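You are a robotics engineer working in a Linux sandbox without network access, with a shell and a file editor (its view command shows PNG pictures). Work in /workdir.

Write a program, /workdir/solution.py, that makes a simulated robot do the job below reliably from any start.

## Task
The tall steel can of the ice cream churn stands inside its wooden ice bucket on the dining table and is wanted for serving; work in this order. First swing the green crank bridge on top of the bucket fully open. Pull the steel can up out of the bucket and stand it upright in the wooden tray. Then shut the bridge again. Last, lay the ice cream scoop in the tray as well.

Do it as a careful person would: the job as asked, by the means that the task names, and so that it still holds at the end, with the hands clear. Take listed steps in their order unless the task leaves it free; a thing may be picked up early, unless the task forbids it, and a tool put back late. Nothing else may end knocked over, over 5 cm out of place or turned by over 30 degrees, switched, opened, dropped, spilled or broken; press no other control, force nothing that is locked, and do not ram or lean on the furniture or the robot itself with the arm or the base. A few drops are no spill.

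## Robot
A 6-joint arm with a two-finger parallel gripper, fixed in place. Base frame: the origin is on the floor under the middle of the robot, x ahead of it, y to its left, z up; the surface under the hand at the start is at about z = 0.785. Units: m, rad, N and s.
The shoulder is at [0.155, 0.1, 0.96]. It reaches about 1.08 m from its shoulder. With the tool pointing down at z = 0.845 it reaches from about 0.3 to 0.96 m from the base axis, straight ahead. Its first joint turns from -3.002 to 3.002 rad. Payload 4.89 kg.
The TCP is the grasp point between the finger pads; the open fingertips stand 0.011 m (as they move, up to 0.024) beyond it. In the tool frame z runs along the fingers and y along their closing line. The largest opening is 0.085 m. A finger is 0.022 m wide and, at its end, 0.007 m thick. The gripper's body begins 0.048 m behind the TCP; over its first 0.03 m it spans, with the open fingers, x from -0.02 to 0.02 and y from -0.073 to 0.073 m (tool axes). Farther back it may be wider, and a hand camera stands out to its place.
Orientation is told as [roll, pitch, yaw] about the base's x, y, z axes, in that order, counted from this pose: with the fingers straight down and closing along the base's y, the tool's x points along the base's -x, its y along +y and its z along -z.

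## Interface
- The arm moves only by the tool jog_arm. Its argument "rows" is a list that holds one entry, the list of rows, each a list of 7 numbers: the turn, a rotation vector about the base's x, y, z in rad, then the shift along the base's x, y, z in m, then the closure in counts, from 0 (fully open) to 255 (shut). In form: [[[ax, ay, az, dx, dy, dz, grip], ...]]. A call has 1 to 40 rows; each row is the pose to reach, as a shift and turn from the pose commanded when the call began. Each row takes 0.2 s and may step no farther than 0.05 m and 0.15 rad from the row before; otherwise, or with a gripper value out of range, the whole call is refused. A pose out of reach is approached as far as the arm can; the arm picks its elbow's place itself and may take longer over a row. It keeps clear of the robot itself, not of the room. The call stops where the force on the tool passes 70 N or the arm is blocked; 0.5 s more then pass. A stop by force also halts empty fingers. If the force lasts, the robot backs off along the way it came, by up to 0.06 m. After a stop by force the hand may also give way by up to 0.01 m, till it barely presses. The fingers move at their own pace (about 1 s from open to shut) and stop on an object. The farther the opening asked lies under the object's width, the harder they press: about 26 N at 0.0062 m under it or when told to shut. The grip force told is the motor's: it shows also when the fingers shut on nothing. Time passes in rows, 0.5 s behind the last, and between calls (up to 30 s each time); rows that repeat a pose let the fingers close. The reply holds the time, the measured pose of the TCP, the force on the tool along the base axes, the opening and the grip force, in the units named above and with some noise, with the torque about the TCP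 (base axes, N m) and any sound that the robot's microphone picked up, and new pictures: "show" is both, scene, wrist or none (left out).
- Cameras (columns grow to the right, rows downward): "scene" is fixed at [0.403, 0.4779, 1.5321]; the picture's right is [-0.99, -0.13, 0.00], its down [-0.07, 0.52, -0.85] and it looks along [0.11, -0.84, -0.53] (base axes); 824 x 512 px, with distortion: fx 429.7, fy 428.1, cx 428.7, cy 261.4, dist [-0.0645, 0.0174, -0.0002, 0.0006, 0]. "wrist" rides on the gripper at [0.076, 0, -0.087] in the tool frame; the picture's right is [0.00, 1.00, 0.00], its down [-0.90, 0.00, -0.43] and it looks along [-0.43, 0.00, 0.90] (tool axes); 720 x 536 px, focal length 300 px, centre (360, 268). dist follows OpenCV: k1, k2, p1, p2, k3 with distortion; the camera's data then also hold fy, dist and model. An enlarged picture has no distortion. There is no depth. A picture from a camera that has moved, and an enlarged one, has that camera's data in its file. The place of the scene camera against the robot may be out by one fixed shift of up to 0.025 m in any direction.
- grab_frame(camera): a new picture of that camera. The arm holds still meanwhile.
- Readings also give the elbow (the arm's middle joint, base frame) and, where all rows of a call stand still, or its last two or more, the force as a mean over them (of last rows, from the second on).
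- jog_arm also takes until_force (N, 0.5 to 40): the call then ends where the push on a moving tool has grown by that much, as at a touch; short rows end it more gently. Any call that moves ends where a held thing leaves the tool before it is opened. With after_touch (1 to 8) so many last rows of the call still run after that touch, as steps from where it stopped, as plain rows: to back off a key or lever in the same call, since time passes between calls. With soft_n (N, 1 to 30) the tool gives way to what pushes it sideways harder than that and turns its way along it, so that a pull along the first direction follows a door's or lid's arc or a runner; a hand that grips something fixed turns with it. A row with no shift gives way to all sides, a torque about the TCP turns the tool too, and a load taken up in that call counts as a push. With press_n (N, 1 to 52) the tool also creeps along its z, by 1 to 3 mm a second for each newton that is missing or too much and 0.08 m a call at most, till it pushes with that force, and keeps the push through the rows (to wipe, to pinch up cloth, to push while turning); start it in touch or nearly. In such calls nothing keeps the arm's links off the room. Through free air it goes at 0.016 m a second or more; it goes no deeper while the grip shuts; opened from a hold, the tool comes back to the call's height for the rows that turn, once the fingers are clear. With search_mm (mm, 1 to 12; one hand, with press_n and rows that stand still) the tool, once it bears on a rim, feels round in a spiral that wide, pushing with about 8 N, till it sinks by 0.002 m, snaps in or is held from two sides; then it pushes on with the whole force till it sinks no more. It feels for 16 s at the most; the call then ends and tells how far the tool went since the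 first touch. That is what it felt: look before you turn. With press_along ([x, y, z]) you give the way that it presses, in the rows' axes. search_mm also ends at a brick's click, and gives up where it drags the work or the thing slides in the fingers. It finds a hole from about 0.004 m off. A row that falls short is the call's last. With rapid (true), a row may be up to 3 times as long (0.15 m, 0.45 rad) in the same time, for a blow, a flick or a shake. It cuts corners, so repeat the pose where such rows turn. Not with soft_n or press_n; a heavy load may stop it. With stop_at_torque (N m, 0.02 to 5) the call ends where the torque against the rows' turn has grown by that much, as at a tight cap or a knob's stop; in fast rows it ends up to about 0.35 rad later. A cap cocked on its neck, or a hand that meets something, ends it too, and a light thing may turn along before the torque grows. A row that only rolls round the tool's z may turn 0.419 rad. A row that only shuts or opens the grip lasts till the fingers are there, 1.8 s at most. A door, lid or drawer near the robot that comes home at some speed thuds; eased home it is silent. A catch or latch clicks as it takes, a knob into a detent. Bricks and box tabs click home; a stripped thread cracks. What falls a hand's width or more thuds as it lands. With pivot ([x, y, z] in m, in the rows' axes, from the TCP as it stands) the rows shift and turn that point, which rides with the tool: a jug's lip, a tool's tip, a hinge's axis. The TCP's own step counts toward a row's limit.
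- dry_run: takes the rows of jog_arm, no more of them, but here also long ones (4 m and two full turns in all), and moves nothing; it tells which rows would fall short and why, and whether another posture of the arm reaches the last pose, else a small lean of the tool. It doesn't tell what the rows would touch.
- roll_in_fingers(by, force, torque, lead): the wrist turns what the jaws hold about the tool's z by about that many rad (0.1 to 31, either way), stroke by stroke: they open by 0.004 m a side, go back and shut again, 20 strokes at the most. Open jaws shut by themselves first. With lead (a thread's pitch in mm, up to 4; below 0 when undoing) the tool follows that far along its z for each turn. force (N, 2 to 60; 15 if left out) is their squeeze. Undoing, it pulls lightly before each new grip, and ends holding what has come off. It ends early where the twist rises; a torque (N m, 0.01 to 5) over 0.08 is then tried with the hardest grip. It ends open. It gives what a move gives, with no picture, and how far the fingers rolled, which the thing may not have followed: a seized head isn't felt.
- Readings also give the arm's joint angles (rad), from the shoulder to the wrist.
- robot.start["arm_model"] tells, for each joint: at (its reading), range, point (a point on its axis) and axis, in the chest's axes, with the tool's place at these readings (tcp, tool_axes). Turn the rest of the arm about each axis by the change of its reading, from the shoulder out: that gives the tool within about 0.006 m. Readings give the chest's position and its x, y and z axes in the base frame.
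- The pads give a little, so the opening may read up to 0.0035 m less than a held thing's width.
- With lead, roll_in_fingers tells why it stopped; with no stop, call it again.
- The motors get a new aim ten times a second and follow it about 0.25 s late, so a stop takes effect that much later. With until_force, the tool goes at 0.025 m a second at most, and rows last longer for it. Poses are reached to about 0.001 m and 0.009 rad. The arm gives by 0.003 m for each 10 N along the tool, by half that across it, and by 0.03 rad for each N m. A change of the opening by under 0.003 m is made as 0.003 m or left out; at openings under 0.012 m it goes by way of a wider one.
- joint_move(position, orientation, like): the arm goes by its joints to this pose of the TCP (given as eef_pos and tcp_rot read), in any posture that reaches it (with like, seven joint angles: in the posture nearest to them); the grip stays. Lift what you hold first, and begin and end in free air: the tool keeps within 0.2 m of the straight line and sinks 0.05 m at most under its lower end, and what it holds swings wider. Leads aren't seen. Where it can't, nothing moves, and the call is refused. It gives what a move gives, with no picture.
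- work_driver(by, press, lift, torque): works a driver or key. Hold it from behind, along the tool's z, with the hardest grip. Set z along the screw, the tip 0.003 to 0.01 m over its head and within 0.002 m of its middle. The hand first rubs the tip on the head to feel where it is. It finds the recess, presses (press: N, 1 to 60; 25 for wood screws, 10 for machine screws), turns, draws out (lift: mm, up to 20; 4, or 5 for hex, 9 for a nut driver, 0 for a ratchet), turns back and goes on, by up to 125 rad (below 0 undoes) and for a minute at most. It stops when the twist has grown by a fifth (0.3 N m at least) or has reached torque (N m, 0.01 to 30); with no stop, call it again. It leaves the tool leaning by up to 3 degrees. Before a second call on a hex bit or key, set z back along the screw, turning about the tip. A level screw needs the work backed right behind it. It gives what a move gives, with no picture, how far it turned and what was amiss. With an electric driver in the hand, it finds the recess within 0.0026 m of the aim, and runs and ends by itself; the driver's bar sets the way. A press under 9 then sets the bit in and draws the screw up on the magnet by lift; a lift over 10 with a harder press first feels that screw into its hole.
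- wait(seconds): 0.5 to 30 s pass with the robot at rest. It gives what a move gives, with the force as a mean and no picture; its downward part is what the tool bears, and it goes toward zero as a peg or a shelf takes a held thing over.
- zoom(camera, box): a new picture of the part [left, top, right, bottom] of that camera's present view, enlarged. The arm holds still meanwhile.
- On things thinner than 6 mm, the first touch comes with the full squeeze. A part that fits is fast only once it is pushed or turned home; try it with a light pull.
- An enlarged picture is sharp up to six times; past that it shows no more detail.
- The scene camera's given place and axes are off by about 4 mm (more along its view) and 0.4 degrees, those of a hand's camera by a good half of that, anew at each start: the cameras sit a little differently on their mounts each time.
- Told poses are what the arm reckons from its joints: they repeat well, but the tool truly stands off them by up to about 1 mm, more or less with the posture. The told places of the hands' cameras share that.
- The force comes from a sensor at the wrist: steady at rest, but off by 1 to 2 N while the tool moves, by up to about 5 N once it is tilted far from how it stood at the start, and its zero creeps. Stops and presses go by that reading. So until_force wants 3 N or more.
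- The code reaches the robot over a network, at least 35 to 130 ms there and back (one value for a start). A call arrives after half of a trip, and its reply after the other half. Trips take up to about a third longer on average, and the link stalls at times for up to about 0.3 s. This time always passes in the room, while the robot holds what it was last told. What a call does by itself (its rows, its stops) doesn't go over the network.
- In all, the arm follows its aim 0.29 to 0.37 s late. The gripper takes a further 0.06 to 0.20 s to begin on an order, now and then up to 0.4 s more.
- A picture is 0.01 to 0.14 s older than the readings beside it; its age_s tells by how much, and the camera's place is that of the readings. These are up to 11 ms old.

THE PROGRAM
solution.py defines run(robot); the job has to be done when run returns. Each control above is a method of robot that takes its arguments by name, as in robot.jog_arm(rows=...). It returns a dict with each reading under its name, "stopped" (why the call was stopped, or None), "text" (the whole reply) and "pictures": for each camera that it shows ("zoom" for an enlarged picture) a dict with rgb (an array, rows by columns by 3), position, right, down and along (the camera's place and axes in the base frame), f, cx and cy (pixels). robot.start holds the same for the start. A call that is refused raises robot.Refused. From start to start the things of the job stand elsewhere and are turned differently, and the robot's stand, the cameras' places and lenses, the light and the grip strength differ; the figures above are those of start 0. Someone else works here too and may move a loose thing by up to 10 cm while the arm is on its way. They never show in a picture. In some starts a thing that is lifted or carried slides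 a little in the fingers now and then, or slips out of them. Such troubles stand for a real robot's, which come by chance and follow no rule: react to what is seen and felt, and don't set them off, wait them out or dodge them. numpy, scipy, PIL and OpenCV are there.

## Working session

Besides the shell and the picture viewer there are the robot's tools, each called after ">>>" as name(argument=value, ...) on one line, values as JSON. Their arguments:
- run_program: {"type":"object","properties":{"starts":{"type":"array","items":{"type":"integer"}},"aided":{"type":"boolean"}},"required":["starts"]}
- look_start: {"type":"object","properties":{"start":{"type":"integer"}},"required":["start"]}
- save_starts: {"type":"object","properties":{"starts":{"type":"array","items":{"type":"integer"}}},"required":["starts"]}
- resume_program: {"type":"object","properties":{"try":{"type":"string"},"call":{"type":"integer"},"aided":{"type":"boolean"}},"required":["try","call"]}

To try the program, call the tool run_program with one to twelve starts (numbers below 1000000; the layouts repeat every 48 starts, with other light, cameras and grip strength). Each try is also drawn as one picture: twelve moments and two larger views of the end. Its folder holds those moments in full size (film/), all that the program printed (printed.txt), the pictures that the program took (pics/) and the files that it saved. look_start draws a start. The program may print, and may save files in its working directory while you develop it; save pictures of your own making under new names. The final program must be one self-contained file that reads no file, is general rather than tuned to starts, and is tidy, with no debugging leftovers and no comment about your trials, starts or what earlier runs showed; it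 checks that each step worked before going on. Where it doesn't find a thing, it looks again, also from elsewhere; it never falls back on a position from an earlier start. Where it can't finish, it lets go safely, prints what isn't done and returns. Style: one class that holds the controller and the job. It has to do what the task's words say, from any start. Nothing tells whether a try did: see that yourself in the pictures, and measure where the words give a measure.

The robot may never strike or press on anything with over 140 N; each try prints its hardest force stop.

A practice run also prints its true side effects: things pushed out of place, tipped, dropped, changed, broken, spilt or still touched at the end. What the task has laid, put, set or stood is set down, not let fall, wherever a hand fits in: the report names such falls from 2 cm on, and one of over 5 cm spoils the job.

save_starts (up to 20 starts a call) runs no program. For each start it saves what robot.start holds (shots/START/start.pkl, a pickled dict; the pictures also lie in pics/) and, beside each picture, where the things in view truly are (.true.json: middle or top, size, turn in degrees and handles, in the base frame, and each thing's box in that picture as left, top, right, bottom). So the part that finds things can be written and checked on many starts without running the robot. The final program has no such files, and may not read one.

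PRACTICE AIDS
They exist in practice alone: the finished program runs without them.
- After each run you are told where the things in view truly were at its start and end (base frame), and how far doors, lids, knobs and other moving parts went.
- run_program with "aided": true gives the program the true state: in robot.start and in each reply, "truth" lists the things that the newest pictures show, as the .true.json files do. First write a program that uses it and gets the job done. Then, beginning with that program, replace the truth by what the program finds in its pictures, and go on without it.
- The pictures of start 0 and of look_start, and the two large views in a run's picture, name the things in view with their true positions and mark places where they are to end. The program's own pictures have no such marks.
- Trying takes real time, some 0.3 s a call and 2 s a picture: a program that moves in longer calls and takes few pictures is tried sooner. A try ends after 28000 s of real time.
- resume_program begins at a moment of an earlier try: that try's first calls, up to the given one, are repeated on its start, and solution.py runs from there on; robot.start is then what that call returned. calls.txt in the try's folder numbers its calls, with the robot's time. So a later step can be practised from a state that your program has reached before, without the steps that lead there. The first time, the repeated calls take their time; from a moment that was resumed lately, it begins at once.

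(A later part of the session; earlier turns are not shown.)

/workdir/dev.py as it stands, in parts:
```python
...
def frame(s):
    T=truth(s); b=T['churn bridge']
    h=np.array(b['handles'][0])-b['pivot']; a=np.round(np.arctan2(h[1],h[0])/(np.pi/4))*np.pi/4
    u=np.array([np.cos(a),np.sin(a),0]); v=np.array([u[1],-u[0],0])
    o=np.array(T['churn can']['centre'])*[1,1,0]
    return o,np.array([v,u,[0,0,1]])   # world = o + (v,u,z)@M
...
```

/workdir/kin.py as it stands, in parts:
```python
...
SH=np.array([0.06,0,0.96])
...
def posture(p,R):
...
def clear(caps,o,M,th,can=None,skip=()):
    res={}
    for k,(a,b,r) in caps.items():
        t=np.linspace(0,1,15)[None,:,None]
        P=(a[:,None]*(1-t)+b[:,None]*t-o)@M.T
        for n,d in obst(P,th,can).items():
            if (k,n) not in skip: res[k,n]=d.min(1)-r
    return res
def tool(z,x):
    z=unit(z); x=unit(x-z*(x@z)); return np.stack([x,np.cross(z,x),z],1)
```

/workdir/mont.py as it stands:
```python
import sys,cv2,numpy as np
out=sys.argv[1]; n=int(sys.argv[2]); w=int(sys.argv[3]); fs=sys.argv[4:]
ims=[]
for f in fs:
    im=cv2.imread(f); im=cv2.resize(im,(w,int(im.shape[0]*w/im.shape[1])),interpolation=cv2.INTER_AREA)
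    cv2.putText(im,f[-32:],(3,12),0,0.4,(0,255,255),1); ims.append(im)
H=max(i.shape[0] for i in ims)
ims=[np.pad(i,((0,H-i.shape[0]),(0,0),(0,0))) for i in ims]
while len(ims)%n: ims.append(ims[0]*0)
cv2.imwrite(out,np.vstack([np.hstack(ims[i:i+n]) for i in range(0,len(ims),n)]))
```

>>> run_program(starts=[0,1,3], aided=true)

```text
start 0: the program ran to its end; ended at 121 s after 51 calls; force stops 0; side effects: none; picture: runs/008_start0/film.png
truly, at the start (base frame, m): churn bridge middle [0.43, -0.299, 0.998], turned to -0.0 degrees (shut 0.0, open 105.0); churn can middle [0.43, -0.3, 0.876], turned 180.0 degrees; wooden tray top [0.79, -0.5, 0.794], turned 180.0 degrees; ice cream scoop middle [0.654, -0.017, 0.798], turned 136.0 degrees; churn crank middle [0.43, -0.244, 1.076], turned to 0.0 degrees (shut 0.0, open 360.0)
truly, at the end (base frame, m): churn bridge middle [0.43, -0.299, 0.998], turned to -0.0 degrees (shut 0.0, open 105.0); churn can middle [0.698, -0.449, 0.876], turned 134.0 degrees; ice cream scoop middle [0.654, -0.017, 0.798], turned 136.0 degrees; clay water jug middle [0.47, 0.02, 0.87], turned -90.0 degrees; drinking glass middle [0.95, 0.08, 0.83], turned 35.0 degrees
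truly, parts that move: churn bridge turns from 0 (shut) to 105 (open) degrees: -0 at the start, -0 to 105 on the way, -0 at the end; churn crank turns from 0 (shut) to 360 (open) degrees: 0 at the start, 0 to 0.1 on the way, 0.1 at the end; churn dasher turns from 0 (shut) to 360 (open) degrees: 0 at the start, 0 to 7.9 on the way, 2.7 at the end
T [-0.14, -0.07, -0.1] w 0.04 25.6 None []
   Ft 3.0 Fr 0.8 Fv 0.4 Tv -0.14
90 t 85.3 err [-0.0001 -0.0003 -0.0004] F [-0.72, -2.54, -0.13] T [-0.11, -0.15, 0.21] w 0.04 25.7 None []
   Ft 2.5 Fr -0.1 Fv -0.7 Tv -0.11
72 t 87.8 err [-0.0001 -0.0004 -0.0001] F [-1.57, -1.21, 0.61] T [-0.04, -0.38, 0.07] w 0.04 25.7 None []
   Ft 1.3 Fr 0.2 Fv -1.6 Tv -0.04
   TRUE [('bridge', [0.43, -0.44, 0.993], 71.7, None), ('can', [0.698, -0.449, 0.876], 0, 134.0)]
grip t 89.8 err [-0.0001 -0.0004 -0.0002] F [-0.85, -0.18, -0.17] T [-0.04, -0.11, -0.03] w 0.0608 0.0 None []
 t 92.9 err [0.0002 0.0001 0.    ] F [-0.1, 0.33, -0.42] T [0.02, 0.06, 0.02] w 0.0608 0.0 None []
   TRUE [('bridge', [0.43, -0.44, 0.993], 71.7, None), ('can', [0.698, -0.449, 0.876], 0, 134.0)]
grip t 95.3 err [-0.0003  0.0001 -0.0001] F [-0.14, -0.11, -0.33] T [0.06, 0.53, 0.02] w 0.04 25.7 None []
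45 t 98.4 err [-0.0002 -0.     -0.    ] F [-2.46, -0.19, 0.87] T [-0.06, 0.05, -0.2] w 0.04 26.0 None []
   Ft 0.7 Fr 0.5 Fv -2.5 Tv -0.06
20 t 101.4 err [0.0001 0.     0.    ] F [-1.41, 0.55, 0.02] T [-0.06, -0.08, -0.43] w 0.04 25.9 None []
   Ft -0.2 Fr 0.5 Fv -1.4 Tv -0.06
5 t 103.7 err [ 0.0001  0.0002 -0.0001] F [-1.58, -0.19, -0.08] T [-0.01, -0.09, -0.3] w 0.04 25.9 None []
   Ft -0.1 Fr -0.2 Fv -1.6 Tv -0.01
2 t 105.3 err [ 0.0001  0.0003 -0.0005] F [-0.94, -0.54, -0.31] T [0.01, 0.01, -0.52] w 0.04 25.5 None []
   Ft -0.3 Fr -0.6 Fv -0.9 Tv 0.01
0 t 106.6 err [0.0003 0.0002 0.0012] F [-1.37, -0.88, 3.64] T [-0.08, -0.01, 0.21] w 0.04 26.1 None ['heard: thud']
   Ft 3.6 Fr -0.9 Fv -1.4 Tv -0.08
-1 t 107.9 err [0.0002 0.0002 0.0055] F [-1.23, -1.35, 15.65] T [-0.27, -0.05, 0.02] w 0.04 25.8 None []
   Ft 15.6 Fr -1.6 Fv -1.2 Tv -0.27
   TRUE [('bridge', [0.43, -0.44, 0.993], -0.0, None), ('can', [0.698, -0.449, 0.876], 0, 134.0), ('dasher', [0.698, -0.449, 0.984], 2.7, None)]
grip t 110.7 err [0.0002 0.0003 0.0054] F [-1.18, -0.74, 0.05] T [0.0, -0.12, 0.06] w 0.0596 0.0 None []
 t 112.5 err [ 0.0002 -0.0001 -0.0002] F [-1.06, -0.09, -0.91] T [-0.1, -0.12, -0.01] w 0.0596 0.0 None []
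   TRUE [('bridge', [0.43, -0.44, 0.993], -0.0, None), ('can', [0.698, -0.449, 0.876], 0, 134.0)]
 t 117.0 err [ 0.0001  0.0003 -0.0005] F [-0.29, 0.36, -0.62] T [-0.1, -0.11, -0.01] w 0.0851 0.2 None []
 t 119.0 err [-0.0005 -0.0002 -0.0004] F [-0.39, 0.12, -0.62] T [-0.05, -0.08, -0.02] w 0.0851 0.0 None []
 t 121.2 err [-0.0001  0.0005 -0.0005] F [-1.13, 0.29, -0.33] T [-0.08, -0.16, -0.01] w 0.0851 0.1 None []

start 1: the program ran to its end; ended at 118 s after 51 calls; force stops 0; side effects: none; picture: runs/008_start1/film.png
truly, at the start (base frame, m): churn bridge middle [0.43, -0.249, 0.998], turned to -0.0 degrees (shut 0.0, open 105.0); churn can middle [0.43, -0.25, 0.876], turned -180.0 degrees; wooden tray top [0.79, -0.45, 0.794], turned 180.0 degrees; ice cream scoop middle [0.757, 0.038, 0.798], turned -116.0 degrees; churn crank middle [0.43, -0.194, 1.076], turned to 0.0 degrees (shut 0.0, open 360.0)
truly, at the end (base frame, m): churn bridge middle [0.43, -0.249, 0.998], turned to -0.0 degrees (shut 0.0, open 105.0); churn can middle [0.698, -0.4, 0.876], turned 132.0 degrees; ice cream scoop middle [0.757, 0.038, 0.798], turned -116.0 degrees; drinking glass middle [0.95, 0.13, 0.83], turned 35.0 degrees; clay water jug middle [0.47, 0.071, 0.87], turned -90.0 degrees
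truly, parts that move: churn bridge turns from 0 (shut) to 105 (open) degrees: -0 at the start, -0 to 105 on the way, -0 at the end; churn crank turns from 0 (shut) to 360 (open) degrees: 0 at the start, 0 to 0 on the way, 0 at the end; churn dasher turns from 0 (shut) to 360 (open) degrees: 0 at the start, 0 to 31 on the way, 31 at the end
06, -3.15, -0.94] T [0.02, -0.5, 0.2] w 0.04 33.2 None []
   Ft 3.3 Fr -0.4 Fv 1.1 Tv 0.02
90 t 82.9 err [-0.0001  0.     -0.0006] F [-0.19, -3.64, -0.27] T [0.02, -0.45, 0.53] w 0.04 32.3 None []
   Ft 3.6 Fr -0.3 Fv -0.2 Tv 0.02
72 t 85.4 err [-0.0001  0.0004 -0.0005] F [-2.51, -3.35, -1.59] T [0.01, -0.11, 0.3] w 0.04 32.8 None []
   Ft 2.7 Fr -2.5 Fv -2.5 Tv 0.01
   TRUE [('bridge', [0.43, -0.39, 0.993], 72.0, None), ('can', [0.698, -0.4, 0.876], 0, 132.0)]
grip t 87.3 err [-0.0001  0.0004 -0.0005] F [-1.99, -2.25, -1.91] T [0.02, -0.18, 0.24] w 0.0608 0.1 None []
 t 90.3 err [-0.0001  0.0002  0.0002] F [0.59, 0.49, 0.19] T [-0.03, 0.14, 0.0] w 0.0608 0.1 None []
   TRUE [('bridge', [0.43, -0.39, 0.993], 71.9, None), ('can', [0.698, -0.4, 0.876], 0, 132.0)]
grip t 92.4 err [-0.0002  0.0002  0.0002] F [0.62, 0.09, 0.61] T [-0.05, -0.1, 0.09] w 0.04 32.7 None []
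45 t 95.5 err [-0.0002  0.0003  0.0002] F [-0.65, -0.62, 1.2] T [0.0, -0.3, 0.25] w 0.04 32.5 None []
   Ft 1.3 Fr 0.4 Fv -0.7 Tv 0.00
20 t 98.4 err [-0.0003  0.0004  0.0004] F [-2.36, -0.29, -0.78] T [0.08, -0.47, 0.41] w 0.04 33.0 None []
   Ft -0.6 Fr -0.5 Fv -2.4 Tv 0.08
5 t 100.7 err [-0.0002  0.0007 -0.0004] F [-2.33, 0.85, -1.69] T [-0.05, -0.18, 0.68] w 0.04 32.2 None []
   Ft -1.8 Fr 0.7 Fv -2.3 Tv -0.05
2 t 102.1 err [-0.0001  0.0007 -0.    ] F [-1.96, -1.29, -2.16] T [0.03, -0.26, 0.12] w 0.04 32.4 None []
   Ft -2.1 Fr -1.4 Fv -2.0 Tv 0.03
0 t 103.4 err [-0.0004  0.0006  0.0003] F [-2.68, -1.5, -1.67] T [-0.06, 0.03, 0.73] w 0.04 32.4 None ['heard: thud']
   Ft -1.7 Fr -1.5 Fv -2.7 Tv -0.06
-1 t 104.7 err [-0.0001  0.0006  0.0048] F [-6.17, -0.08, 10.93] T [-0.24, 0.13, 0.09] w 0.04 32.5 None []
   Ft 10.9 Fr -0.3 Fv -6.2 Tv -0.24
   TRUE [('bridge', [0.43, -0.39, 0.993], -0.0, None), ('can', [0.698, -0.4, 0.876], 0, 132.0), ('dasher', [0.698, -0.4, 0.984], 31.0, None)]
grip t 107.4 err [-0.0001  0.0007  0.0048] F [-2.46, -2.93, -2.49] T [-0.06, -0.12, 0.32] w 0.0608 0.0 None []
 t 109.3 err [-0.0003 -0.0002 -0.0001] F [-2.51, -2.77, -2.83] T [-0.1, -0.16, 0.34] w 0.0608 0.0 None []
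   TRUE [('bridge', [0.43, -0.39, 0.993], -0.0, None), ('can', [0.698, -0.4, 0.876], 0, 132.0)]
 t 114.3 err [ 0.      0.0001 -0.0001] F [-0.71, -1.09, -0.85] T [0.13, -0.09, 0.09] w 0.0853 0.0 None []
 t 116.2 err [0.     0.     0.0001] F [-0.63, -1.35, -1.01] T [0.17, -0.08, 0.08] w 0.0853 0.1 None []
 t 118.4 err [-0.0002  0.0007  0.    ] F [-1.49, -1.77, -1.3] T [0.1, -0.08, 0.11] w 0.0853 0.0 None []

start 3: the program ran to its end; ended at 122 s after 51 calls; force stops 0; side effects: none; picture: runs/008_start3/film.png
truly, at the start (base frame, m): churn bridge middle [0.43, -0.349, 0.998], turned to -0.0 degrees (shut 0.0, open 105.0); churn can middle [0.43, -0.35, 0.876], turned 180.0 degrees; wooden tray top [0.79, -0.55, 0.794], turned 180.0 degrees; ice cream scoop middle [0.923, -0.252, 0.798], turned 53.0 degrees; churn crank middle [0.43, -0.294, 1.076], turned to 0.0 degrees (shut 0.0, open 360.0)
truly, at the end (base frame, m): churn bridge middle [0.43, -0.349, 0.998], turned to -0.0 degrees (shut 0.0, open 105.0); churn can middle [0.698, -0.501, 0.876], turned 133.0 degrees; ice cream scoop middle [0.923, -0.252, 0.798], turned 53.0 degrees; drinking glass middle [0.95, 0.03, 0.83], turned 35.0 degrees
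truly, parts that move: churn bridge turns from 0 (shut) to 105 (open) degrees: -0 at the start, -0 to 105 on the way, -0 at the end; churn crank turns from 0 (shut) to 360 (open) degrees: 0 at the start, 0 to 0 on the way, 0 at the end; churn dasher turns from 0 (shut) to 360 (open) degrees: 0 at the start, -0.1 to 4.8 on the way, 4.8 at the end
1.47, -3.59, 0.16] T [0.04, -0.71, 0.32] w 0.0401 40.9 None []
   Ft 3.5 Fr 0.8 Fv -1.5 Tv 0.04
90 t 85.1 err [ 0.0002 -0.0004  0.0003] F [-3.54, -3.62, 1.44] T [0.18, 0.07, -0.25] w 0.0401 41.2 None []
   Ft 3.6 Fr 1.4 Fv -3.5 Tv 0.18
72 t 87.6 err [ 0.0002 -0.0001  0.0002] F [-4.17, -3.18, 2.08] T [0.3, -0.52, 0.01] w 0.0401 41.8 None []
   Ft 3.7 Fr 1.0 Fv -4.2 Tv 0.30
   TRUE [('bridge', [0.43, -0.49, 0.993], 71.8, None), ('can', [0.698, -0.501, 0.876], 0, 133.0)]
grip t 89.6 err [0.0002 0.     0.0002] F [-3.67, -1.8, 1.22] T [0.32, -0.39, 0.32] w 0.0605 0.1 None []
 t 92.7 err [-0.0002 -0.0001  0.0003] F [0.01, 0.28, 0.56] T [0.02, 0.04, -0.01] w 0.0605 0.0 None []
   TRUE [('bridge', [0.43, -0.49, 0.993], 71.8, None), ('can', [0.698, -0.501, 0.876], 0, 133.0)]
grip t 94.8 err [ 0.0004 -0.0002  0.0004] F [0.47, -0.34, 0.58] T [0.03, 0.62, -0.04] w 0.0401 41.7 None []
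45 t 98.0 err [ 0.0004 -0.0003  0.0007] F [-0.61, -0.92, 1.61] T [0.1, -0.8, 0.43] w 0.0401 42.0 None []
   Ft 1.8 Fr 0.5 Fv -0.6 Tv 0.10
20 t 100.9 err [ 0.0005  0.0004 -0.0002] F [-0.47, -0.49, 1.55] T [0.21, -0.66, 0.96] w 0.0401 41.8 None []
   Ft 1.6 Fr 0.1 Fv -0.5 Tv 0.21
5 t 103.2 err [ 0.0004  0.0003 -0.0002] F [-0.9, -0.32, 2.03] T [0.38, -0.71, 1.02] w 0.0401 41.7 None []
   Ft 2.1 Fr -0.1 Fv -0.9 Tv 0.38
2 t 104.8 err [ 0.0005  0.0005 -0.    ] F [-3.29, -0.42, 2.1] T [0.4, -0.68, 1.01] w 0.0401 41.8 None []
   Ft 2.1 Fr -0.3 Fv -3.3 Tv 0.40
0 t 106.1 err [0.0007 0.0003 0.0012] F [-3.96, -1.69, 4.56] T [0.34, -0.56, 1.18] w 0.0401 42.1 None ['heard: thud']
   Ft 4.6 Fr -1.7 Fv -4.0 Tv 0.34
-1 t 107.4 err [0.0003 0.0005 0.0054] F [-2.7, -1.19, 17.25] T [0.1, -0.44, 1.2] w 0.0401 41.7 None []
   Ft 17.2 Fr -1.5 Fv -2.7 Tv 0.10
   TRUE [('bridge', [0.43, -0.49, 0.993], -0.0, None), ('can', [0.698, -0.501, 0.876], 0, 133.0), ('dasher', [0.698, -0.501, 0.984], 4.8, None)]
grip t 109.8 err [0.0003 0.0006 0.0053] F [-5.37, -2.04, 2.29] T [0.39, -0.42, 0.65] w 0.0607 0.1 None []
 t 111.5 err [ 0.0002 -0.0002 -0.0001] F [-4.9, -1.99, 1.11] T [0.32, -0.42, 0.59] w 0.0607 0.0 None []
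   TRUE [('bridge', [0.43, -0.49, 0.993], -0.0, None), ('can', [0.698, -0.501, 0.876], 0, 133.0)]
 t 117.7 err [-0.0005 -0.0004 -0.0006] F [-2.65, -0.44, 1.01] T [0.12, -0.32, 0.14] w 0.0852 0.0 None []
 t 119.8 err [ 0.0004 -0.0003  0.0002] F [-2.34, -0.87, 0.36] T [0.17, -0.31, 0.15] w 0.0852 0.0 None []
 t 122.0 err [ 0.0001 -0.0002  0.0001] F [-3.25, -0.77, 0.78] T [0.23, -0.35, 0.21] w 0.0852 0.1 None []
```

```bash
cd /workdir; for s in 0 1 3; do echo == $s; sed -n '/^105 /,/^100 /p' runs/008_start$s/printed.txt | grep -v -e '^joint' -e '^chest' -e '^elbow' -e '^time_s' -e '^tcp_rot' -e '^ft_t' -e '^gripper' -e '^grasp' -e '^contact' | head -42| sed -e "s/('bridge[^)]*), //" | cut -c1-170; done; ls runs/008_start1/pics | grep png | tr '\n' ' '
```

```text
== 0
105 t 35.2 err [-0.0001  0.0001  0.0002] F [2.7, 1.47, -0.11] T [-0.1, 0.1, -0.13] w 0.04 25.6 None []
   Ft -1.4 Fr -0.5 Fv 2.7 Tv -0.10
106.5 t 36.5 err [-0.0005  0.0013  0.001 ] F [-0.23, 6.31, 0.33] T [0.03, -0.01, -0.02] w 0.04 25.9 None []
   Ft -6.1 Fr -1.5 Fv -0.2 Tv 0.03
   TRUE [('can', [0.43, -0.301, 0.878], 1, 180.0)]
grip t 39.0 err [-0.0006  0.0008  0.0014] F [-0.36, 1.46, -0.31] T [-0.09, -0.01, -0.02] w 0.0608 0.1 None []
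 t 40.8 err [-0.0006 -0.0003 -0.0001] F [-0.3, 0.56, -0.22] T [-0.04, -0.02, -0.02] w 0.0608 0.1 None []
 t 44.5 err [-0.0003  0.      0.0007] F [-0.63, 0.05, -0.19] T [-0.05, -0.11, 0.01] w 0.0255 0.1 None []
   TRUE [('can', [0.43, -0.3, 0.876], 0, 180.0), ('dasher', [0.43, -0.3, 0.984], 0.0, None)]
gamma 0.0
 t 46.7 err [-0.0002 -0.0004  0.0006] F [-0.09, 0.24, -0.34] T [-0.03, 0.05, -0.01] w 0.0255 0.0 None []
 t 49.6 err [-0.0002 -0.0002  0.0003] F [-0.83, 0.42, 0.27] T [-0.02, 0.0, 0.02] w 0.0255 0.1 None []
grip t 51.6 err [-0.0002 -0.0002  0.0004] F [0.0, -0.08, 0.27] T [0.01, 0.04, 0.02] w 0.0059 25.4 None []
   TRUE [('can', [0.428, -0.3, 0.877], 0, 179.0), ('dasher', [0.428, -0.3, 0.984], 5.6, None)]
 t 53.3 err [-0.0006  0.0003  0.0006] F [-0.22, 0.02, -3.45] T [-0.01, 0.12, -0.02] w 0.0059 25.3 None []
 t 55.9 err [-0.0007  0.      0.0006] F [0.12, 0.24, -3.28] T [-0.08, 0.18, -0.02] w 0.0059 24.8 None []
   TRUE [('can', [0.427, -0.3, 0.916], 0, 179.0), ('dasher', [0.428, -0.3, 1.024], 5.6, None)]
 t 59.0 err [-0.0007 -0.0002  0.0009] F [-0.36, 0.5, -2.95] T [-0.06, 0.12, -0.04] w 0.0059 24.9 None []
   TRUE [('can', [0.427, -0.3, 1.107], 0, 179.0), ('dasher', [0.428, -0.3, 1.214], 5.6, None)]
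 t 62.4 err [ 0.0002  0.0004 -0.0001] F [-0.24, 0.16, -2.61] T [0.07, 0.06, -0.01] w 0.0059 25.3 None []
   TRUE [('can', [0.698, -0.448, 1.106], 1, 134.0), ('dasher', [0.699, -0.449, 1.213], 5.6, None)]
 t 65.2 err [-0.0007 -0.0007  0.0003] F [0.04, -0.07, -3.17] T [0.05, 0.12, 0.01] w 0.0059 25.1 None []
   TRUE [('can', [0.698, -0.449, 0.891], 1, 134.0), ('dasher', [0.698, -0.45, 0.998], 5.6, None)]
 t 67.4 err [-0.0004 -0.0003  0.0155] F [0.2, 0.0, -1.6] T [-0.05, 0.02, 0.0] w 0.0059 25.4 stopped in row 9: the force on the tool changed by as much as was asked; the c
eef_pos: [0.665, -0.4157, 0.9515]
stopped in row 9: the force on the tool changed by as much as was asked; the commanded pose now lies on the row's line, as far along as the tool got
   TRUE [('can', [0.698, -0.449, 0.877], 0, 134.0), ('dasher', [0.699, -0.449, 0.984], 5.6, None)]
grip t 69.4 err [-0.0002  0.0002  0.0002] F [-0.54, 0.43, 0.03] T [-0.04, -0.02, 0.01] w 0.026 0.1 None []
   TRUE [('can', [0.699, -0.45, 0.877], 1, 134.0), ('dasher', [0.7, -0.451, 0.985], 7.9, None)]
 t 72.4 err [-0.0001 -0.0001 -0.0004] F [-0.26, 0.03, -0.47] T [0.0, -0.01, -0.02] w 0.026 0.1 None []
   TRUE [('can', [0.698, -0.449, 0.876], 0, 134.0), ('dasher', [0.698, -0.449, 0.984], 2.7, None)]
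 t 75.9 err [ 0.     -0.0001 -0.0008] F [-0.68, 0.12, -0.39] T [-0.04, -0.09, -0.02] w 0.0599 0.1 None []
   TRUE [('can', [0.698, -0.449, 0.876], 0, 134.0)]
 t 79.7 err [ 0.0001  0.0002 -0.0006] F [-0.36, 0.02, -0.25] T [-0.07, -0.01, -0.01] w 0.0599 0.1 None []
grip t 81.8 err [-0.0001  0.0001 -0.0005] F [-0.71, 0.14, 0.09] T [-0.13, -0.19, 0.21] w 0.04 25.3 None []
100 t 83.4 err [-0.0001 -0.0004 -0.0005] F [0.39, -3.09, 0.26] T [-0.14, -0.07, -0.1] w 0.04 25.6 None []
== 1
105 t 34.7 err [0.     0.0003 0.0005] F [1.19, -0.67, 2.11] T [-0.02, -0.24, 0.14] w 0.04 33.1 None []
   Ft 0.1 Fr 2.2 Fv 1.2 Tv -0.02
106.5 t 36.0 err [-0.0005  0.0018  0.0013] F [-0.12, 4.89, 3.42] T [0.22, 0.03, 0.0] w 0.04 32.9 None []
   Ft -5.7 Fr 1.9 Fv -0.1 Tv 0.22
   TRUE [('can', [0.43, -0.251, 0.877], 0, -180.0)]
grip t 38.3 err [-0.0005  0.0015  0.0012] F [-0.21, 0.59, -0.2] T [0.05, -0.04, 0.03] w 0.0608 0.2 None []
 t 40.0 err [ 0.0002 -0.0001  0.    ] F [-0.11, -0.31, -0.16] T [0.06, -0.03, 0.02] w 0.0608 0.0 None []
 t 43.7 err [-0.0006  0.0003  0.0001] F [-0.69, -1.3, -0.87] T [0.11, -0.12, 0.1] w 0.0257 0.0 None []
   TRUE [('can', [0.43, -0.25, 0.876], 0, 180.0), ('dasher', [0.43, -0.25, 0.984], -0.0, None)]
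gamma 0.5235987755982988
 t 45.3 err [ 0.0002 -0.0002  0.0005] F [-1.27, -1.77, -0.86] T [0.14, -0.13, 0.1] w 0.0257 0.1 None []
 t 48.2 err [-0.0001  0.0005  0.0006] F [-2.11, -0.92, 0.07] T [0.12, -0.19, 0.16] w 0.0257 0.0 None []
grip t 50.1 err [-0.0002  0.0003 -0.0004] F [-0.73, -1.69, -0.49] T [0.12, -0.09, 0.11] w 0.0073 33.2 None []
   TRUE [('can', [0.429, -0.253, 0.877], 1, 176.0), ('dasher', [0.427, -0.252, 0.985], 23.3, None)]
 t 51.9 err [-0.0001 -0.0003 -0.0004] F [-1.18, -1.43, -4.15] T [0.11, -0.04, 0.13] w 0.0073 33.0 None []
 t 54.4 err [-0.0004 -0.0002 -0.0002] F [-1.33, -1.44, -4.08] T [0.11, -0.01, 0.1] w 0.0073 32.8 None []
   TRUE [('can', [0.428, -0.253, 0.917], 1, 176.0), ('dasher', [0.427, -0.253, 1.025], 23.3, None)]
 t 57.5 err [-0.0008  0.0001  0.    ] F [-1.25, -1.37, -3.96] T [0.08, -0.02, 0.13] w 0.0073 32.8 None []
   TRUE [('can', [0.427, -0.253, 1.107], 1, 176.0), ('dasher', [0.426, -0.252, 1.215], 23.3, None)]
 t 60.8 err [0.0005 0.0001 0.0002] F [0.52, -0.23, -3.89] T [0.11, 0.27, -0.07] w 0.0073 32.9 None []
   TRUE [('can', [0.698, -0.4, 1.107], 1, 131.0), ('dasher', [0.697, -0.399, 1.215], 23.3, None)]
 t 63.5 err [ 0.     -0.0002 -0.0002] F [0.66, -0.45, -4.36] T [0.06, 0.2, 0.0] w 0.0073 33.1 None []
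   TRUE [('can', [0.697, -0.401, 0.892], 1, 131.0), ('dasher', [0.696, -0.4, 0.999], 23.3, None)]
 t 65.7 err [-0.0001 -0.0001  0.015 ] F [0.5, -0.4, -4.1] T [0.07, 0.22, -0.01] w 0.0073 32.7 stopped in row 8: the force on the tool changed by as much as was asked; the
eef_pos: [0.6653, -0.3655, 0.951]
stopped in row 8: the force on the tool changed by as much as was asked; the commanded pose now lies on the row's line, as far along as the tool got
   TRUE [('can', [0.697, -0.4, 0.877], 1, 132.0), ('dasher', [0.696, -0.4, 0.984], 23.3, None)]
grip t 67.6 err [-0.0001  0.0001  0.0001] F [0.42, -0.1, -1.42] T [0.0, 0.11, 0.02] w 0.0257 0.0 None []
   TRUE [('can', [0.698, -0.4, 0.877], 0, 132.0), ('dasher', [0.697, -0.401, 0.984], 28.9, None)]
 t 70.3 err [ 0.      0.0002 -0.0001] F [0.04, -0.44, -1.89] T [-0.04, 0.13, -0.03] w 0.0257 0.1 None []
   TRUE [('can', [0.698, -0.4, 0.876], 0, 132.0), ('dasher', [0.698, -0.4, 0.984], 31.0, None)]
 t 73.8 err [0.0002 0.0001 0.    ] F [-1.01, -1.13, -0.96] T [0.15, -0.11, 0.1] w 0.0608 0.0 None []
   TRUE [('can', [0.698, -0.4, 0.876], 0, 132.0)]
 t 77.5 err [ 0.      0.0005 -0.0003] F [-0.32, -0.68, -0.43] T [0.05, -0.04, 0.03] w 0.0608 0.0 None []
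grip t 79.6 err [ 0.      0.0004 -0.0003] F [-0.43, -0.64, -0.06] T [0.06, 0.41, -0.22] w 0.04 33.0 None []
100 t 81.0 err [-0.0001 -0.0008 -0.0007] F [1.06, -3.15, -0.94] T [0.02, -0.5, 0.2] w 0.04 33.2 None []
== 3
105 t 35.6 err [0.0006 0.0007 0.0007] F [2.03, -0.1, 3.06] T [0.11, 0.27, -0.18] w 0.0401 42.1 None []
   Ft -0.7 Fr 3.0 Fv 2.0 Tv 0.11
106.5 t 37.0 err [-0.0002  0.0019  0.0011] F [-1.47, 4.96, 1.74] T [0.1, -0.17, 0.01] w 0.0401 41.8 None []
   Ft -5.2 Fr 0.3 Fv -1.5 Tv 0.10
   TRUE [('can', [0.43, -0.351, 0.877], 0, -180.0)]
grip t 39.6 err [-0.0003  0.0015  0.0013] F [-0.95, 0.4, 0.22] T [0.12, -0.13, 0.03] w 0.0605 0.0 None []
 t 41.3 err [-0.0001  0.0005  0.0002] F [-1.43, -0.55, 0.02] T [0.11, -0.2, 0.02] w 0.0605 0.1 None []
 t 45.1 err [0.     0.0007 0.0002] F [-2.35, -1.08, 0.26] T [0.12, -0.34, 0.17] w 0.0257 0.0 None []
   TRUE [('can', [0.43, -0.35, 0.876], 0, 180.0), ('dasher', [0.43, -0.35, 0.984], 0.0, None)]
gamma 0.2617993877991494
 t 46.8 err [-0.0005  0.0002  0.    ] F [-1.72, -0.58, 0.06] T [0.09, -0.19, 0.05] w 0.0257 0.0 None []
 t 49.8 err [-0.0001  0.0004  0.0009] F [-3.37, -0.45, 2.32] T [0.07, -0.46, 0.1] w 0.0257 0.1 None []
grip t 51.7 err [-0.0001  0.0004 -0.0002] F [-2.14, -0.38, 0.69] T [0.09, -0.18, 0.09] w 0.0065 41.8 None []
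   TRUE [('can', [0.428, -0.352, 0.877], 1, 178.0), ('dasher', [0.427, -0.352, 0.985], 1.6, None)]
 t 53.4 err [-0.0002  0.      0.    ] F [-1.55, -0.58, -2.58] T [0.14, -0.07, 0.04] w 0.0065 42.0 None []
 t 56.0 err [0.     0.0001 0.0004] F [-1.69, -0.41, -2.82] T [0.07, -0.11, 0.07] w 0.0065 41.8 None []
   TRUE [('can', [0.429, -0.352, 0.918], 1, 178.0), ('dasher', [0.427, -0.353, 1.025], 1.6, None)]
 t 59.1 err [0.     0.0002 0.0003] F [-1.59, -0.4, -2.58] T [0.09, -0.08, 0.05] w 0.0065 41.4 None []
   TRUE [('can', [0.428, -0.352, 1.108], 1, 177.0), ('dasher', [0.427, -0.352, 1.215], 1.7, None)]
 t 62.5 err [ 0.      0.0007 -0.001 ] F [-1.5, 0.25, -2.27] T [0.07, -0.14, 0.06] w 0.0065 41.3 None []
   TRUE [('can', [0.697, -0.5, 1.107], 1, 133.0), ('dasher', [0.696, -0.499, 1.214], 2.5, None)]
 t 65.2 err [ 0.0003 -0.0001  0.0002] F [-1.09, -0.62, -2.47] T [0.21, -0.13, 0.05] w 0.0065 42.3 None []
   TRUE [('can', [0.698, -0.501, 0.893], 1, 133.0), ('dasher', [0.696, -0.5, 1.0], 2.5, None)]
 t 67.5 err [-0.0002  0.0003  0.0146] F [-1.4, 0.2, -1.3] T [0.03, -0.1, 0.06] w 0.0065 41.6 stopped in row 9: the force on the tool changed by as much as was asked; the 
eef_pos: [0.6652, -0.4651, 0.9506]
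stopped in row 9: the force on the tool changed by as much as was asked; the commanded pose now lies on the row's line, as far along as the tool got
   TRUE [('can', [0.697, -0.501, 0.877], 1, 133.0), ('dasher', [0.696, -0.499, 0.985], 2.6, None)]
grip t 69.4 err [-0.0001  0.0001  0.0001] F [-1.43, 0.47, 0.37] T [0.02, -0.18, 0.04] w 0.0259 0.1 None []
   TRUE [('can', [0.699, -0.502, 0.878], 2, 133.0), ('dasher', [0.702, -0.504, 0.985], 3.3, None)]
 t 72.2 err [ 0.      0.     -0.0004] F [-1.26, 0.02, 0.18] T [0.01, -0.19, 0.04] w 0.0259 0.0 None []
   TRUE [('can', [0.698, -0.501, 0.876], 0, 133.0), ('dasher', [0.698, -0.501, 0.984], 4.8, None)]
 t 75.8 err [ 0.0003 -0.0002 -0.0004] F [-2.31, -0.82, 0.2] T [0.2, -0.25, 0.1] w 0.06 0.1 None []
   TRUE [('can', [0.698, -0.501, 0.876], 0, 133.0)]
 t 79.5 err [ 0.0003 -0.0004  0.0002] F [-1.35, -0.54, 0.52] T [0.04, -0.19, 0.05] w 0.06 0.0 None []
grip t 81.6 err [ 0.0002 -0.0005  0.0002] F [-1.36, -0.27, 0.69] T [0.02, -0.66, 0.23] w 0.0401 41.5 None []
100 t 83.2 err [ 0.0002 -0.0009 -0.0001] F [-1.47, -3.59, 0.16] T [0.04, -0.71, 0.32] w 0.0401 40.9 None []
000_scene.png 000_wrist.png 004_wrist.png 010_wrist.png 012_wrist.png 020_wrist.png 024_wrist.png 026_wrist.png 027_wrist.png 028_wrist.png 031_wrist.png 032_scene.png 032_wrist.png 033_scene.png 033_wrist.png 034_scene.png 034_wrist.png 035_scene.png 035_wrist.png 036_scene.png 036_wrist.png 037_scene.png 037_wrist.png 038_scene.png 038_wrist.png 044_wrist.png 047_wrist.png 056_wrist.png 059_wrist.png 060_wrist.png 062_wrist.png 063_zoom.png 064_wrist.png 065_zoom.png 
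```

```bash
cd /workdir; P=runs/008_start1/pics; Q=runs/008_start0/pics; ls $Q | grep png | tr '\n' ' '; python3 - <<'E'
import cv2,numpy as np,glob
def g(im): return (255*(im/255.)**0.55).astype(np.uint8)
rows=[]
for s in (0,1):
    f=sorted(glob.glob(f'runs/008_start{s}/pics/*wrist.png'))
    print(f)
    rows.append(np.hstack([g(cv2.resize(cv2.imread(x)[160:536,140:520],None,fx=1.2,fy=1.2)) for x in (f[6],f[7],f[8],f[14])]))
cv2.imwrite('m1.png',np.vstack(rows))
E
python3 mont.py m2.png 3 620 $(ls runs/008_start[013]/pics/*zoom.png)
```

```text
000_scene.png 000_wrist.png 004_wrist.png 010_wrist.png 013_wrist.png 021_wrist.png 025_wrist.png 027_wrist.png 028_wrist.png 030_wrist.png 032_wrist.png 034_scene.png 034_wrist.png 035_scene.png 035_wrist.png 036_scene.png 036_wrist.png 037_scene.png 037_wrist.png 038_scene.png 038_wrist.png 039_scene.png 039_wrist.png 040_scene.png 040_wrist.png 046_wrist.png 049_wrist.png 059_wrist.png 062_wrist.png 063_wrist.png 065_wrist.png 066_zoom.png 067_wrist.png 068_zoom.png ['runs/008_start0/pics/000_wrist.png', 'runs/008_start0/pics/004_wrist.png', 'runs/008_start0/pics/010_wrist.png', 'runs/008_start0/pics/013_wrist.png', 'runs/008_start0/pics/021_wrist.png', 'runs/008_start0/pics/025_wrist.png', 'runs/008_start0/pics/027_wrist.png', 'runs/008_start0/pics/028_wrist.png', 'runs/008_start0/pics/030_wrist.png', 'runs/008_start0/pics/032_wrist.png', 'runs/008_start0/pics/034_wrist.png', 'runs/008_start0/pics/035_wrist.png', 'runs/008_start0/pics/036_wrist.png', 'runs/008_start0/pics/037_wrist.png', 'runs/008_start0/pics/038_wrist.png', 'runs/008_start0/pics/039_wrist.png', 'runs/008_start0/pics/040_wrist.png', 'runs/008_start0/pics/046_wrist.png', 'runs/008_start0/pics/049_wrist.png', 'runs/008_start0/pics/059_wrist.png', 'runs/008_start0/pics/062_wrist.png',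 'runs/008_start0/pics/063_wrist.png', 'runs/008_start0/pics/065_wrist.png', 'runs/008_start0/pics/067_wrist.png']
['runs/008_start1/pics/000_wrist.png', 'runs/008_start1/pics/004_wrist.png', 'runs/008_start1/pics/010_wrist.png', 'runs/008_start1/pics/012_wrist.png', 'runs/008_start1/pics/020_wrist.png', 'runs/008_start1/pics/024_wrist.png', 'runs/008_start1/pics/026_wrist.png', 'runs/008_start1/pics/027_wrist.png', 'runs/008_start1/pics/028_wrist.png', 'runs/008_start1/pics/031_wrist.png', 'runs/008_start1/pics/032_wrist.png', 'runs/008_start1/pics/033_wrist.png', 'runs/008_start1/pics/034_wrist.png', 'runs/008_start1/pics/035_wrist.png', 'runs/008_start1/pics/036_wrist.png', 'runs/008_start1/pics/037_wrist.png', 'runs/008_start1/pics/038_wrist.png', 'runs/008_start1/pics/044_wrist.png', 'runs/008_start1/pics/047_wrist.png', 'runs/008_start1/pics/056_wrist.png', 'runs/008_start1/pics/059_wrist.png', 'runs/008_start1/pics/060_wrist.png', 'runs/008_start1/pics/062_wrist.png', 'runs/008_start1/pics/064_wrist.png']
```

View /workdir/m1.png

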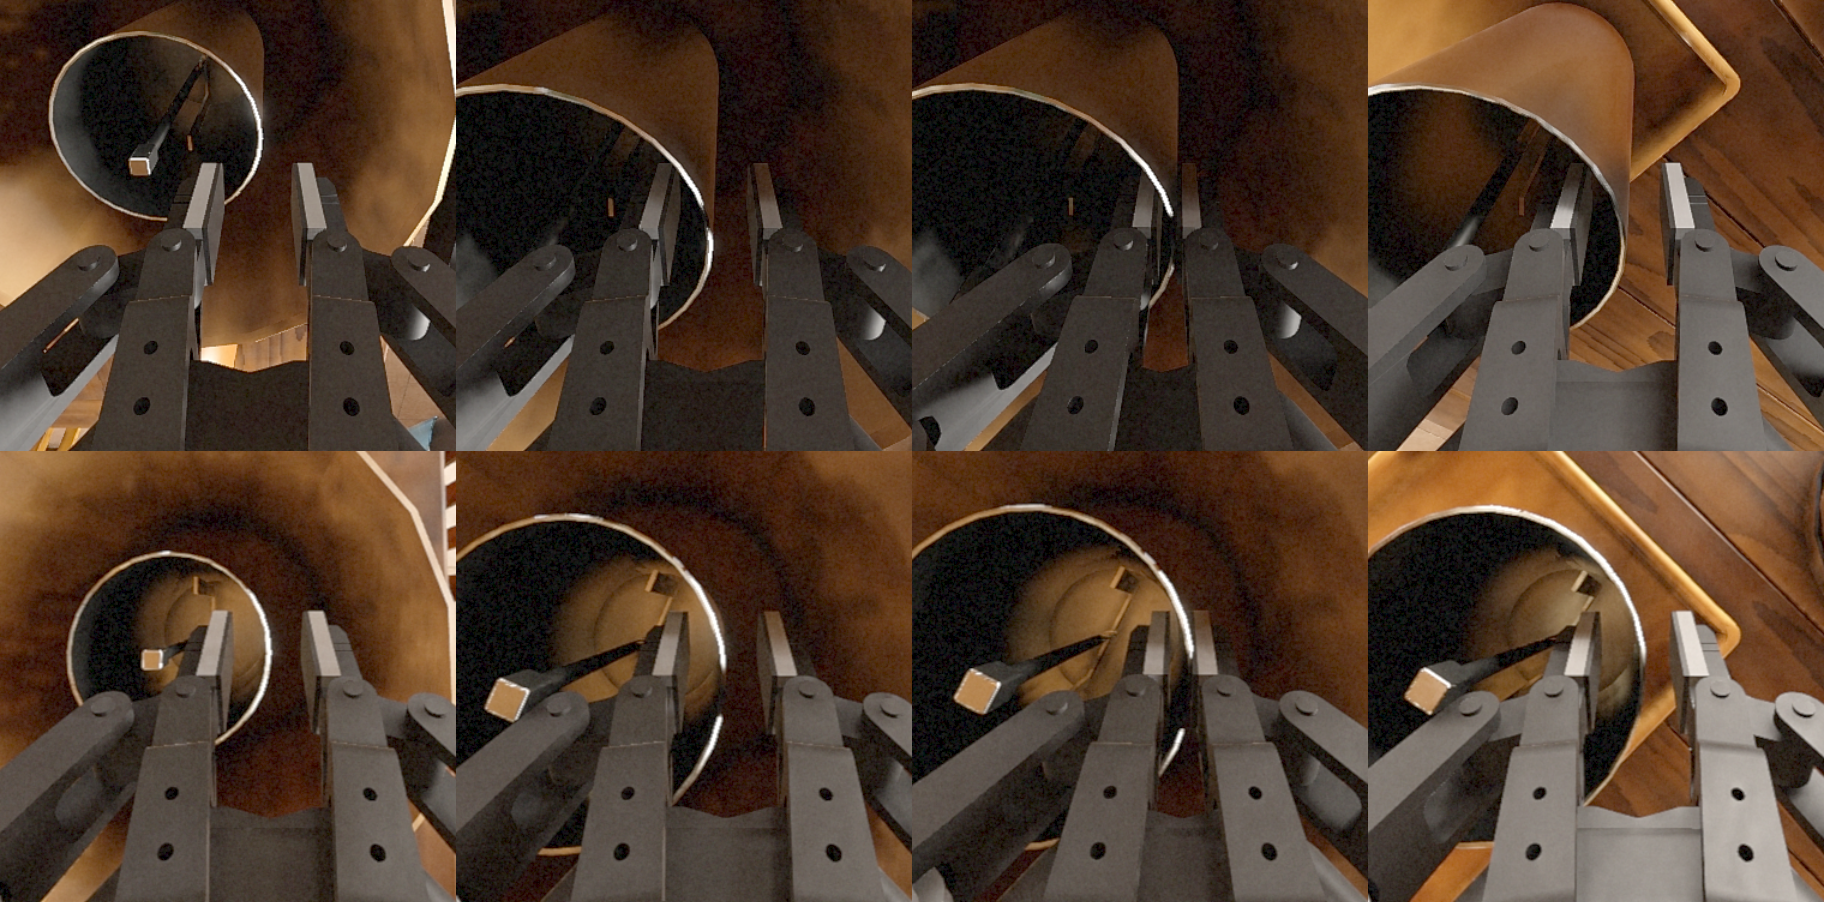

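View /workdir/m2.png

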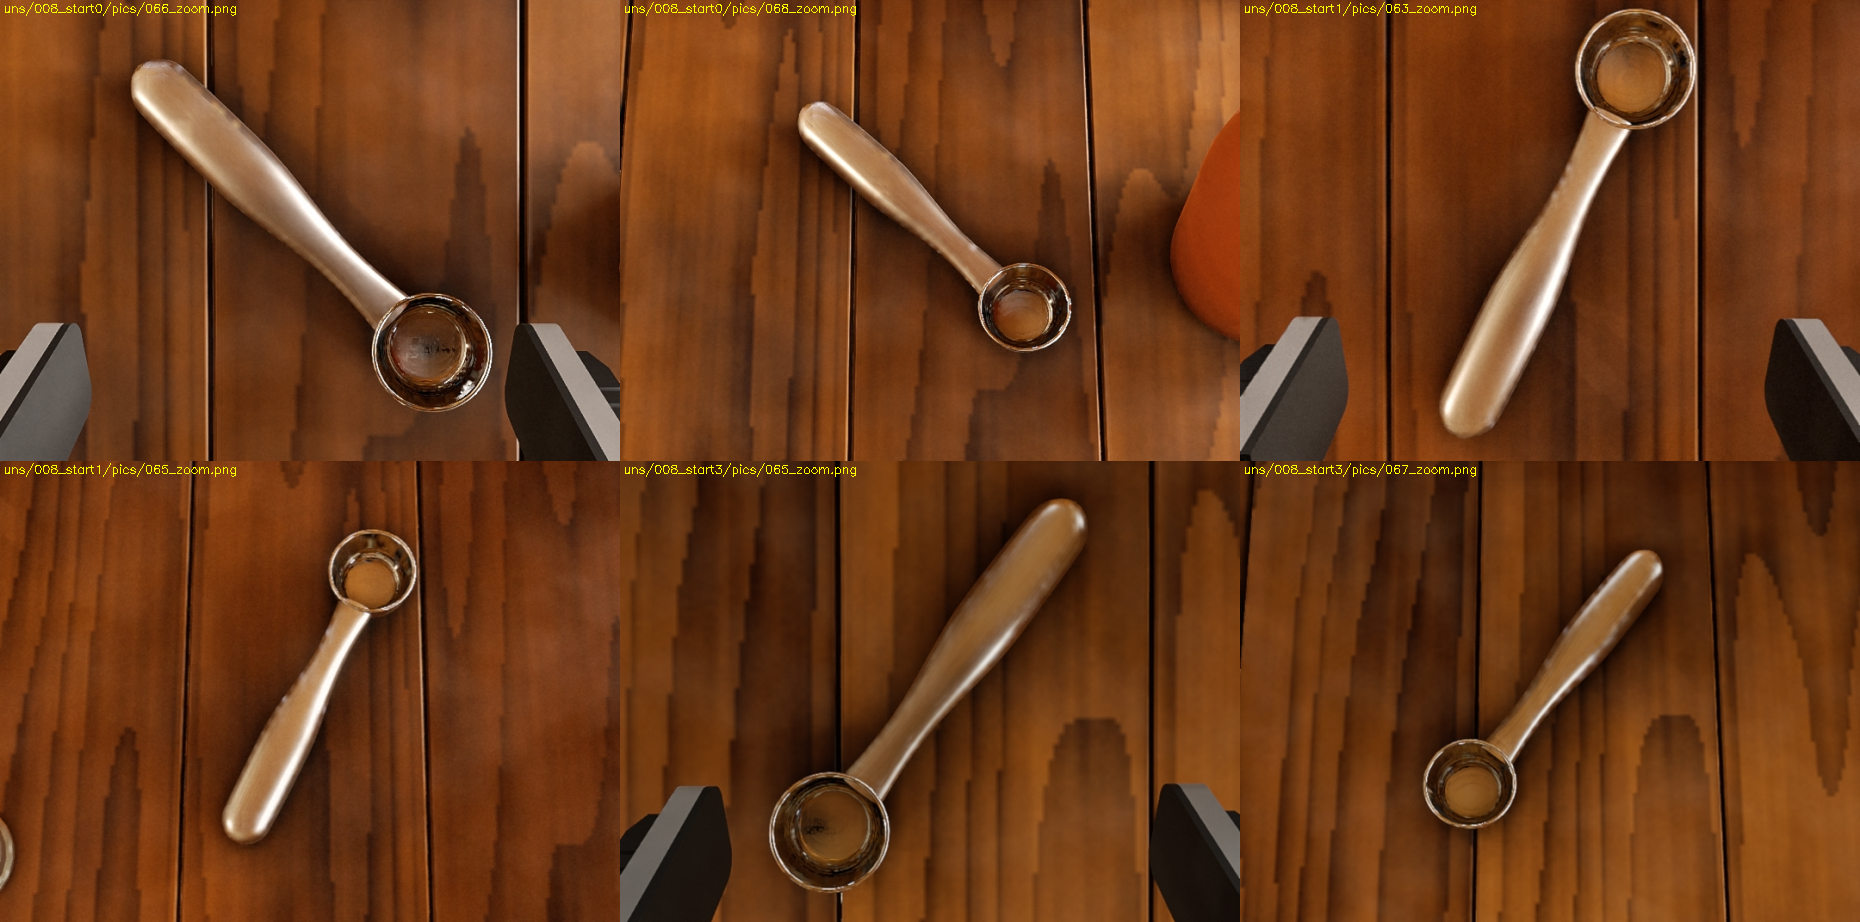

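```bash
cd /workdir; cat > feas3.py <<'E'
from kin import *
from dev import frame,truth
np.set_printoptions(linewidth=200,suppress=True)
for s in (0,1,2,3,7,11,34,37):
    o,M=frame(s); v,u,_=M
    print('==',s,np.round(M@(SH-o),2))
    for gv in (0.24,0.30,0.36,0.42):
      line=''
      for gu in (-0.12,-0.2,-0.28):
        cell=''
        for L in (0,15,30):
          az=np.radians(np.arange(0,360,20)); l=np.radians(L)
          out=np.cos(az)[:,None]*v+np.sin(az)[:,None]*u
          R=np.array([tool(-np.cos(l)*Z-np.sin(l)*d,u*0.3+v) for d in out])
          p=np.tile(o+gv*v+gu*u+0.815*Z,(len(az),1))
          q,slack,caps=posture(p,R); del caps['cam'],caps['knuckle']
          c=clear(caps,o,M,0); m=np.min(list(c.values()),0); m[slack<0.012]=-0.099
          i=m.argmax(); k=min(c,key=lambda k:c[k][i])
          cell+='%4d/%3d%s '%(m[i]*1000,np.degrees(az[i]),k[0][0]+k[1][:2])
        line+=cell+' | '
      print(gv,line)
E
python3 feas3.py
```

```text
== 0 [-0.37  0.3   0.96]
0.24   27/  0wba   56/300ecr   36/260ecr  |   40/  0fba   45/ 40ecr   28/220wba  |   -7/  0ecr   27/180ecr   27/200ecr  | 
0.3   33/  0fcr   50/239fba   30/239ecr  |    9/  0ecr   31/100fbu    7/200wbu  |  -58/  0ecr   -1/140ecr    3/100fbu  | 
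0.36    6/  0fcr   35/200fcr   21/220ecr  |  -44/  0ecr    9/140ecr   -5/200ecr  |  -99/  0eba  -49/140ecr  -20/140ecr  | 
0.42  -43/  0ecr   -1/180ecr    1/200ecr  |  -99/  0eba  -40/140ecr  -14/140ecr  |  -99/  0eba  -99/  0eba  -53/140ecr  | 
== 1 [-0.37  0.25  0.96]
0.24   27/  0wbu   67/300ecr   53/260ecr  |   45/  0wbu   56/ 40ecr   41/239ecr  |   18/  0ecr   41/180wbu   36/220ecr  | 
0.3   56/  0fcr   52/239wbu   40/239fba  |   25/  0ecr   41/ 80ecr   29/220ecr  |  -32/  0ecr   15/140ecr   25/180ecr  | 
0.36   19/  0ecr   46/200ecr   29/220fba  |  -31/  0ecr   19/140ecr   13/100ecr  |  -60/  0ucr  -31/140ecr   -7/140ecr  | 
0.42  -46/  0ecr   10/160ecr    8/200ecr  |  -99/  0ecr  -34/140ecr   -9/160ecr  |  -99/  0ehu  -57/100ecr  -47/200ecr  | 
== 2 [-0.42  0.3   0.96]
0.24   27/  0wbu   47/280fba   26/239wbu  |   35/  0fba   35/220wbu   23/220wba  |  -17/  0ecr   25/160wbu   28/200wba  | 
0.3   34/  0fcr   39/239ecr   17/239ecr  |   -2/  0ecr   24/100fcr    7/200wbu  |  -99/  0eba  -10/119ecr    0/180ecr  | 
0.36    1/  0ecr   25/200fcr   10/220ecr  |  -99/  0eba    2/140ecr  -13/200ecr  |  -99/  0eba  -99/  0eba  -14/119ecr  | 
0.42  -99/  0eba   -8/160fcr   -1/200ecr  |  -99/  0eba  -99/  0eba   -9/160ecr  |  -99/  0eba  -99/  0eba  -39/140fba  | 
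== 3 [-0.37  0.35  0.96]
0.24   25/  0wba   50/280fba   23/239fba  |   34/  0fba   29/220fba   29/220ecr  |  -23/  0ecr   19/160fba    3/200ecr  | 
0.3   10/  0fcr   40/239fcr   19/239ecr  |    0/  0ecr   20/200ecr    1/200fba  |  -99/  0ecr  -11/119ecr   -7/100fbu  | 
0.36  -20/  0fcr   14/220fcr   14/220ecr  |  -99/  0ecr    5/140ecr  -12/160fbu  |  -99/  0eba  -37/140ecr  -17/119ecr  | 
0.42  -99/  0fcr  -11/200fcr   -1/200fcr  |  -99/  0eba  -29/140fcr  -15/160fcr  |  -99/  0eba  -99/  0eba  -37/140ecr  | 
== 7 [-0.42  0.25  0.96]
0.24   27/  0wbu   56/  0ecr   40/260ecr  |   43/  0fba   44/239ecr   33/239ecr  |    1/  0ecr   42/180ecr   35/220ecr  | 
0.3   52/  0fcr   45/239fba   29/239ecr  |    3/  0ecr   34/100wbu   18/220ecr  |  -49/  0ecr    0/140ecr   19/180ecr  | 
0.36    0/  0ecr   33/180fbu   15/220ecr  |  -42/  0ecr    3/140ecr    2/100fcr  |  -99/  0eba  -45/119ecr  -21/140ecr  | 
0.42  -99/  0ecr   -4/160ecr    1/180fbu  |  -99/  0eba  -37/140ecr  -17/140ecr  |  -99/  0eba  -99/  0eba  -47/140ecr  | 
== 11 [-0.59 -0.01  0.96]
0.24   26/  0wbu   38/ 40fba   21/ 59fba  |   17/  0uch   28/ 59uch   15/ 59fba  |  -10/  0uch   12/100uch   17/ 59uch  | 
0.3   29/  0fba   20/220wbu    5/239uch  |   10/  0uch   25/100fba    0/200uch  |  -99/  0ebu    4/100uch   14/100fba  | 
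0.36  -99/  0ebu   13/200fba    9/200wbu  |  -99/  0ebu   17/160uch   12/160fba  |  -99/  0ebu  -99/  0ebu    6/140uch  | 
0.42  -99/  0ebu  -99/  0ebu  -27/180fba  |  -99/  0ebu  -99/  0ebu  -99/  0ebu  |  -99/  0ebu  -99/  0ebu  -99/  0ebu  | 
== 34 [-0.59  0.11  0.96]
0.24   25/  0wbu   26/ 59wbu    9/260ech  |   20/  0ech   17/ 59fba   -5/220ech  |  -99/  0ech   16/100ech   -5/ 80fba  | 
0.3  -99/  0fba   18/220fba   12/239ech  |  -99/  0ebu   20/180ech    2/200ech  |  -99/  0ebu    4/140ech    9/140wbu  | 
0.36  -99/  0fba  -99/  0fba   -1/220fba  |  -99/  0ebu  -99/  0ebu    5/180fba  |  -99/  0ebu  -99/  0ebu  -99/  0ebu  | 
0.42  -99/  0fba  -99/  0fba  -99/  0fba  |  -99/  0fba  -99/  0fba  -99/  0fba  |  -99/  0ebu  -99/  0ebu  -99/  0ebu  | 
== 37 [-0.42  0.2   0.96]
0.24   26/  0wbu   63/  0ecr   59/260ecr  |   44/  0wbu   56/239wbu   59/239ecr  |   29/  0ecr   58/200wba   65/220ecr  | 
0.3   54/  0wbu   47/239wbu   43/239fba  |   17/  0ecr   39/200wbu   41/220ecr  |  -27/  0ecr   21/160ecr   40/180wbu  | 
0.36    5/  0ecr   37/200ecr   24/220ecr  |  -45/  0ecr   10/140ecr   11/200ecr  |  -99/  0ecr  -28/220ecr   -1/220ecr  | 
0.42  -50/  0ecr   -2/160ecr   11/180fbu  |  -99/  0eba  -44/140ecr  -17/140ecr  |  -99/  0eba  -62/160ecr  -24/200ecr  | 
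```

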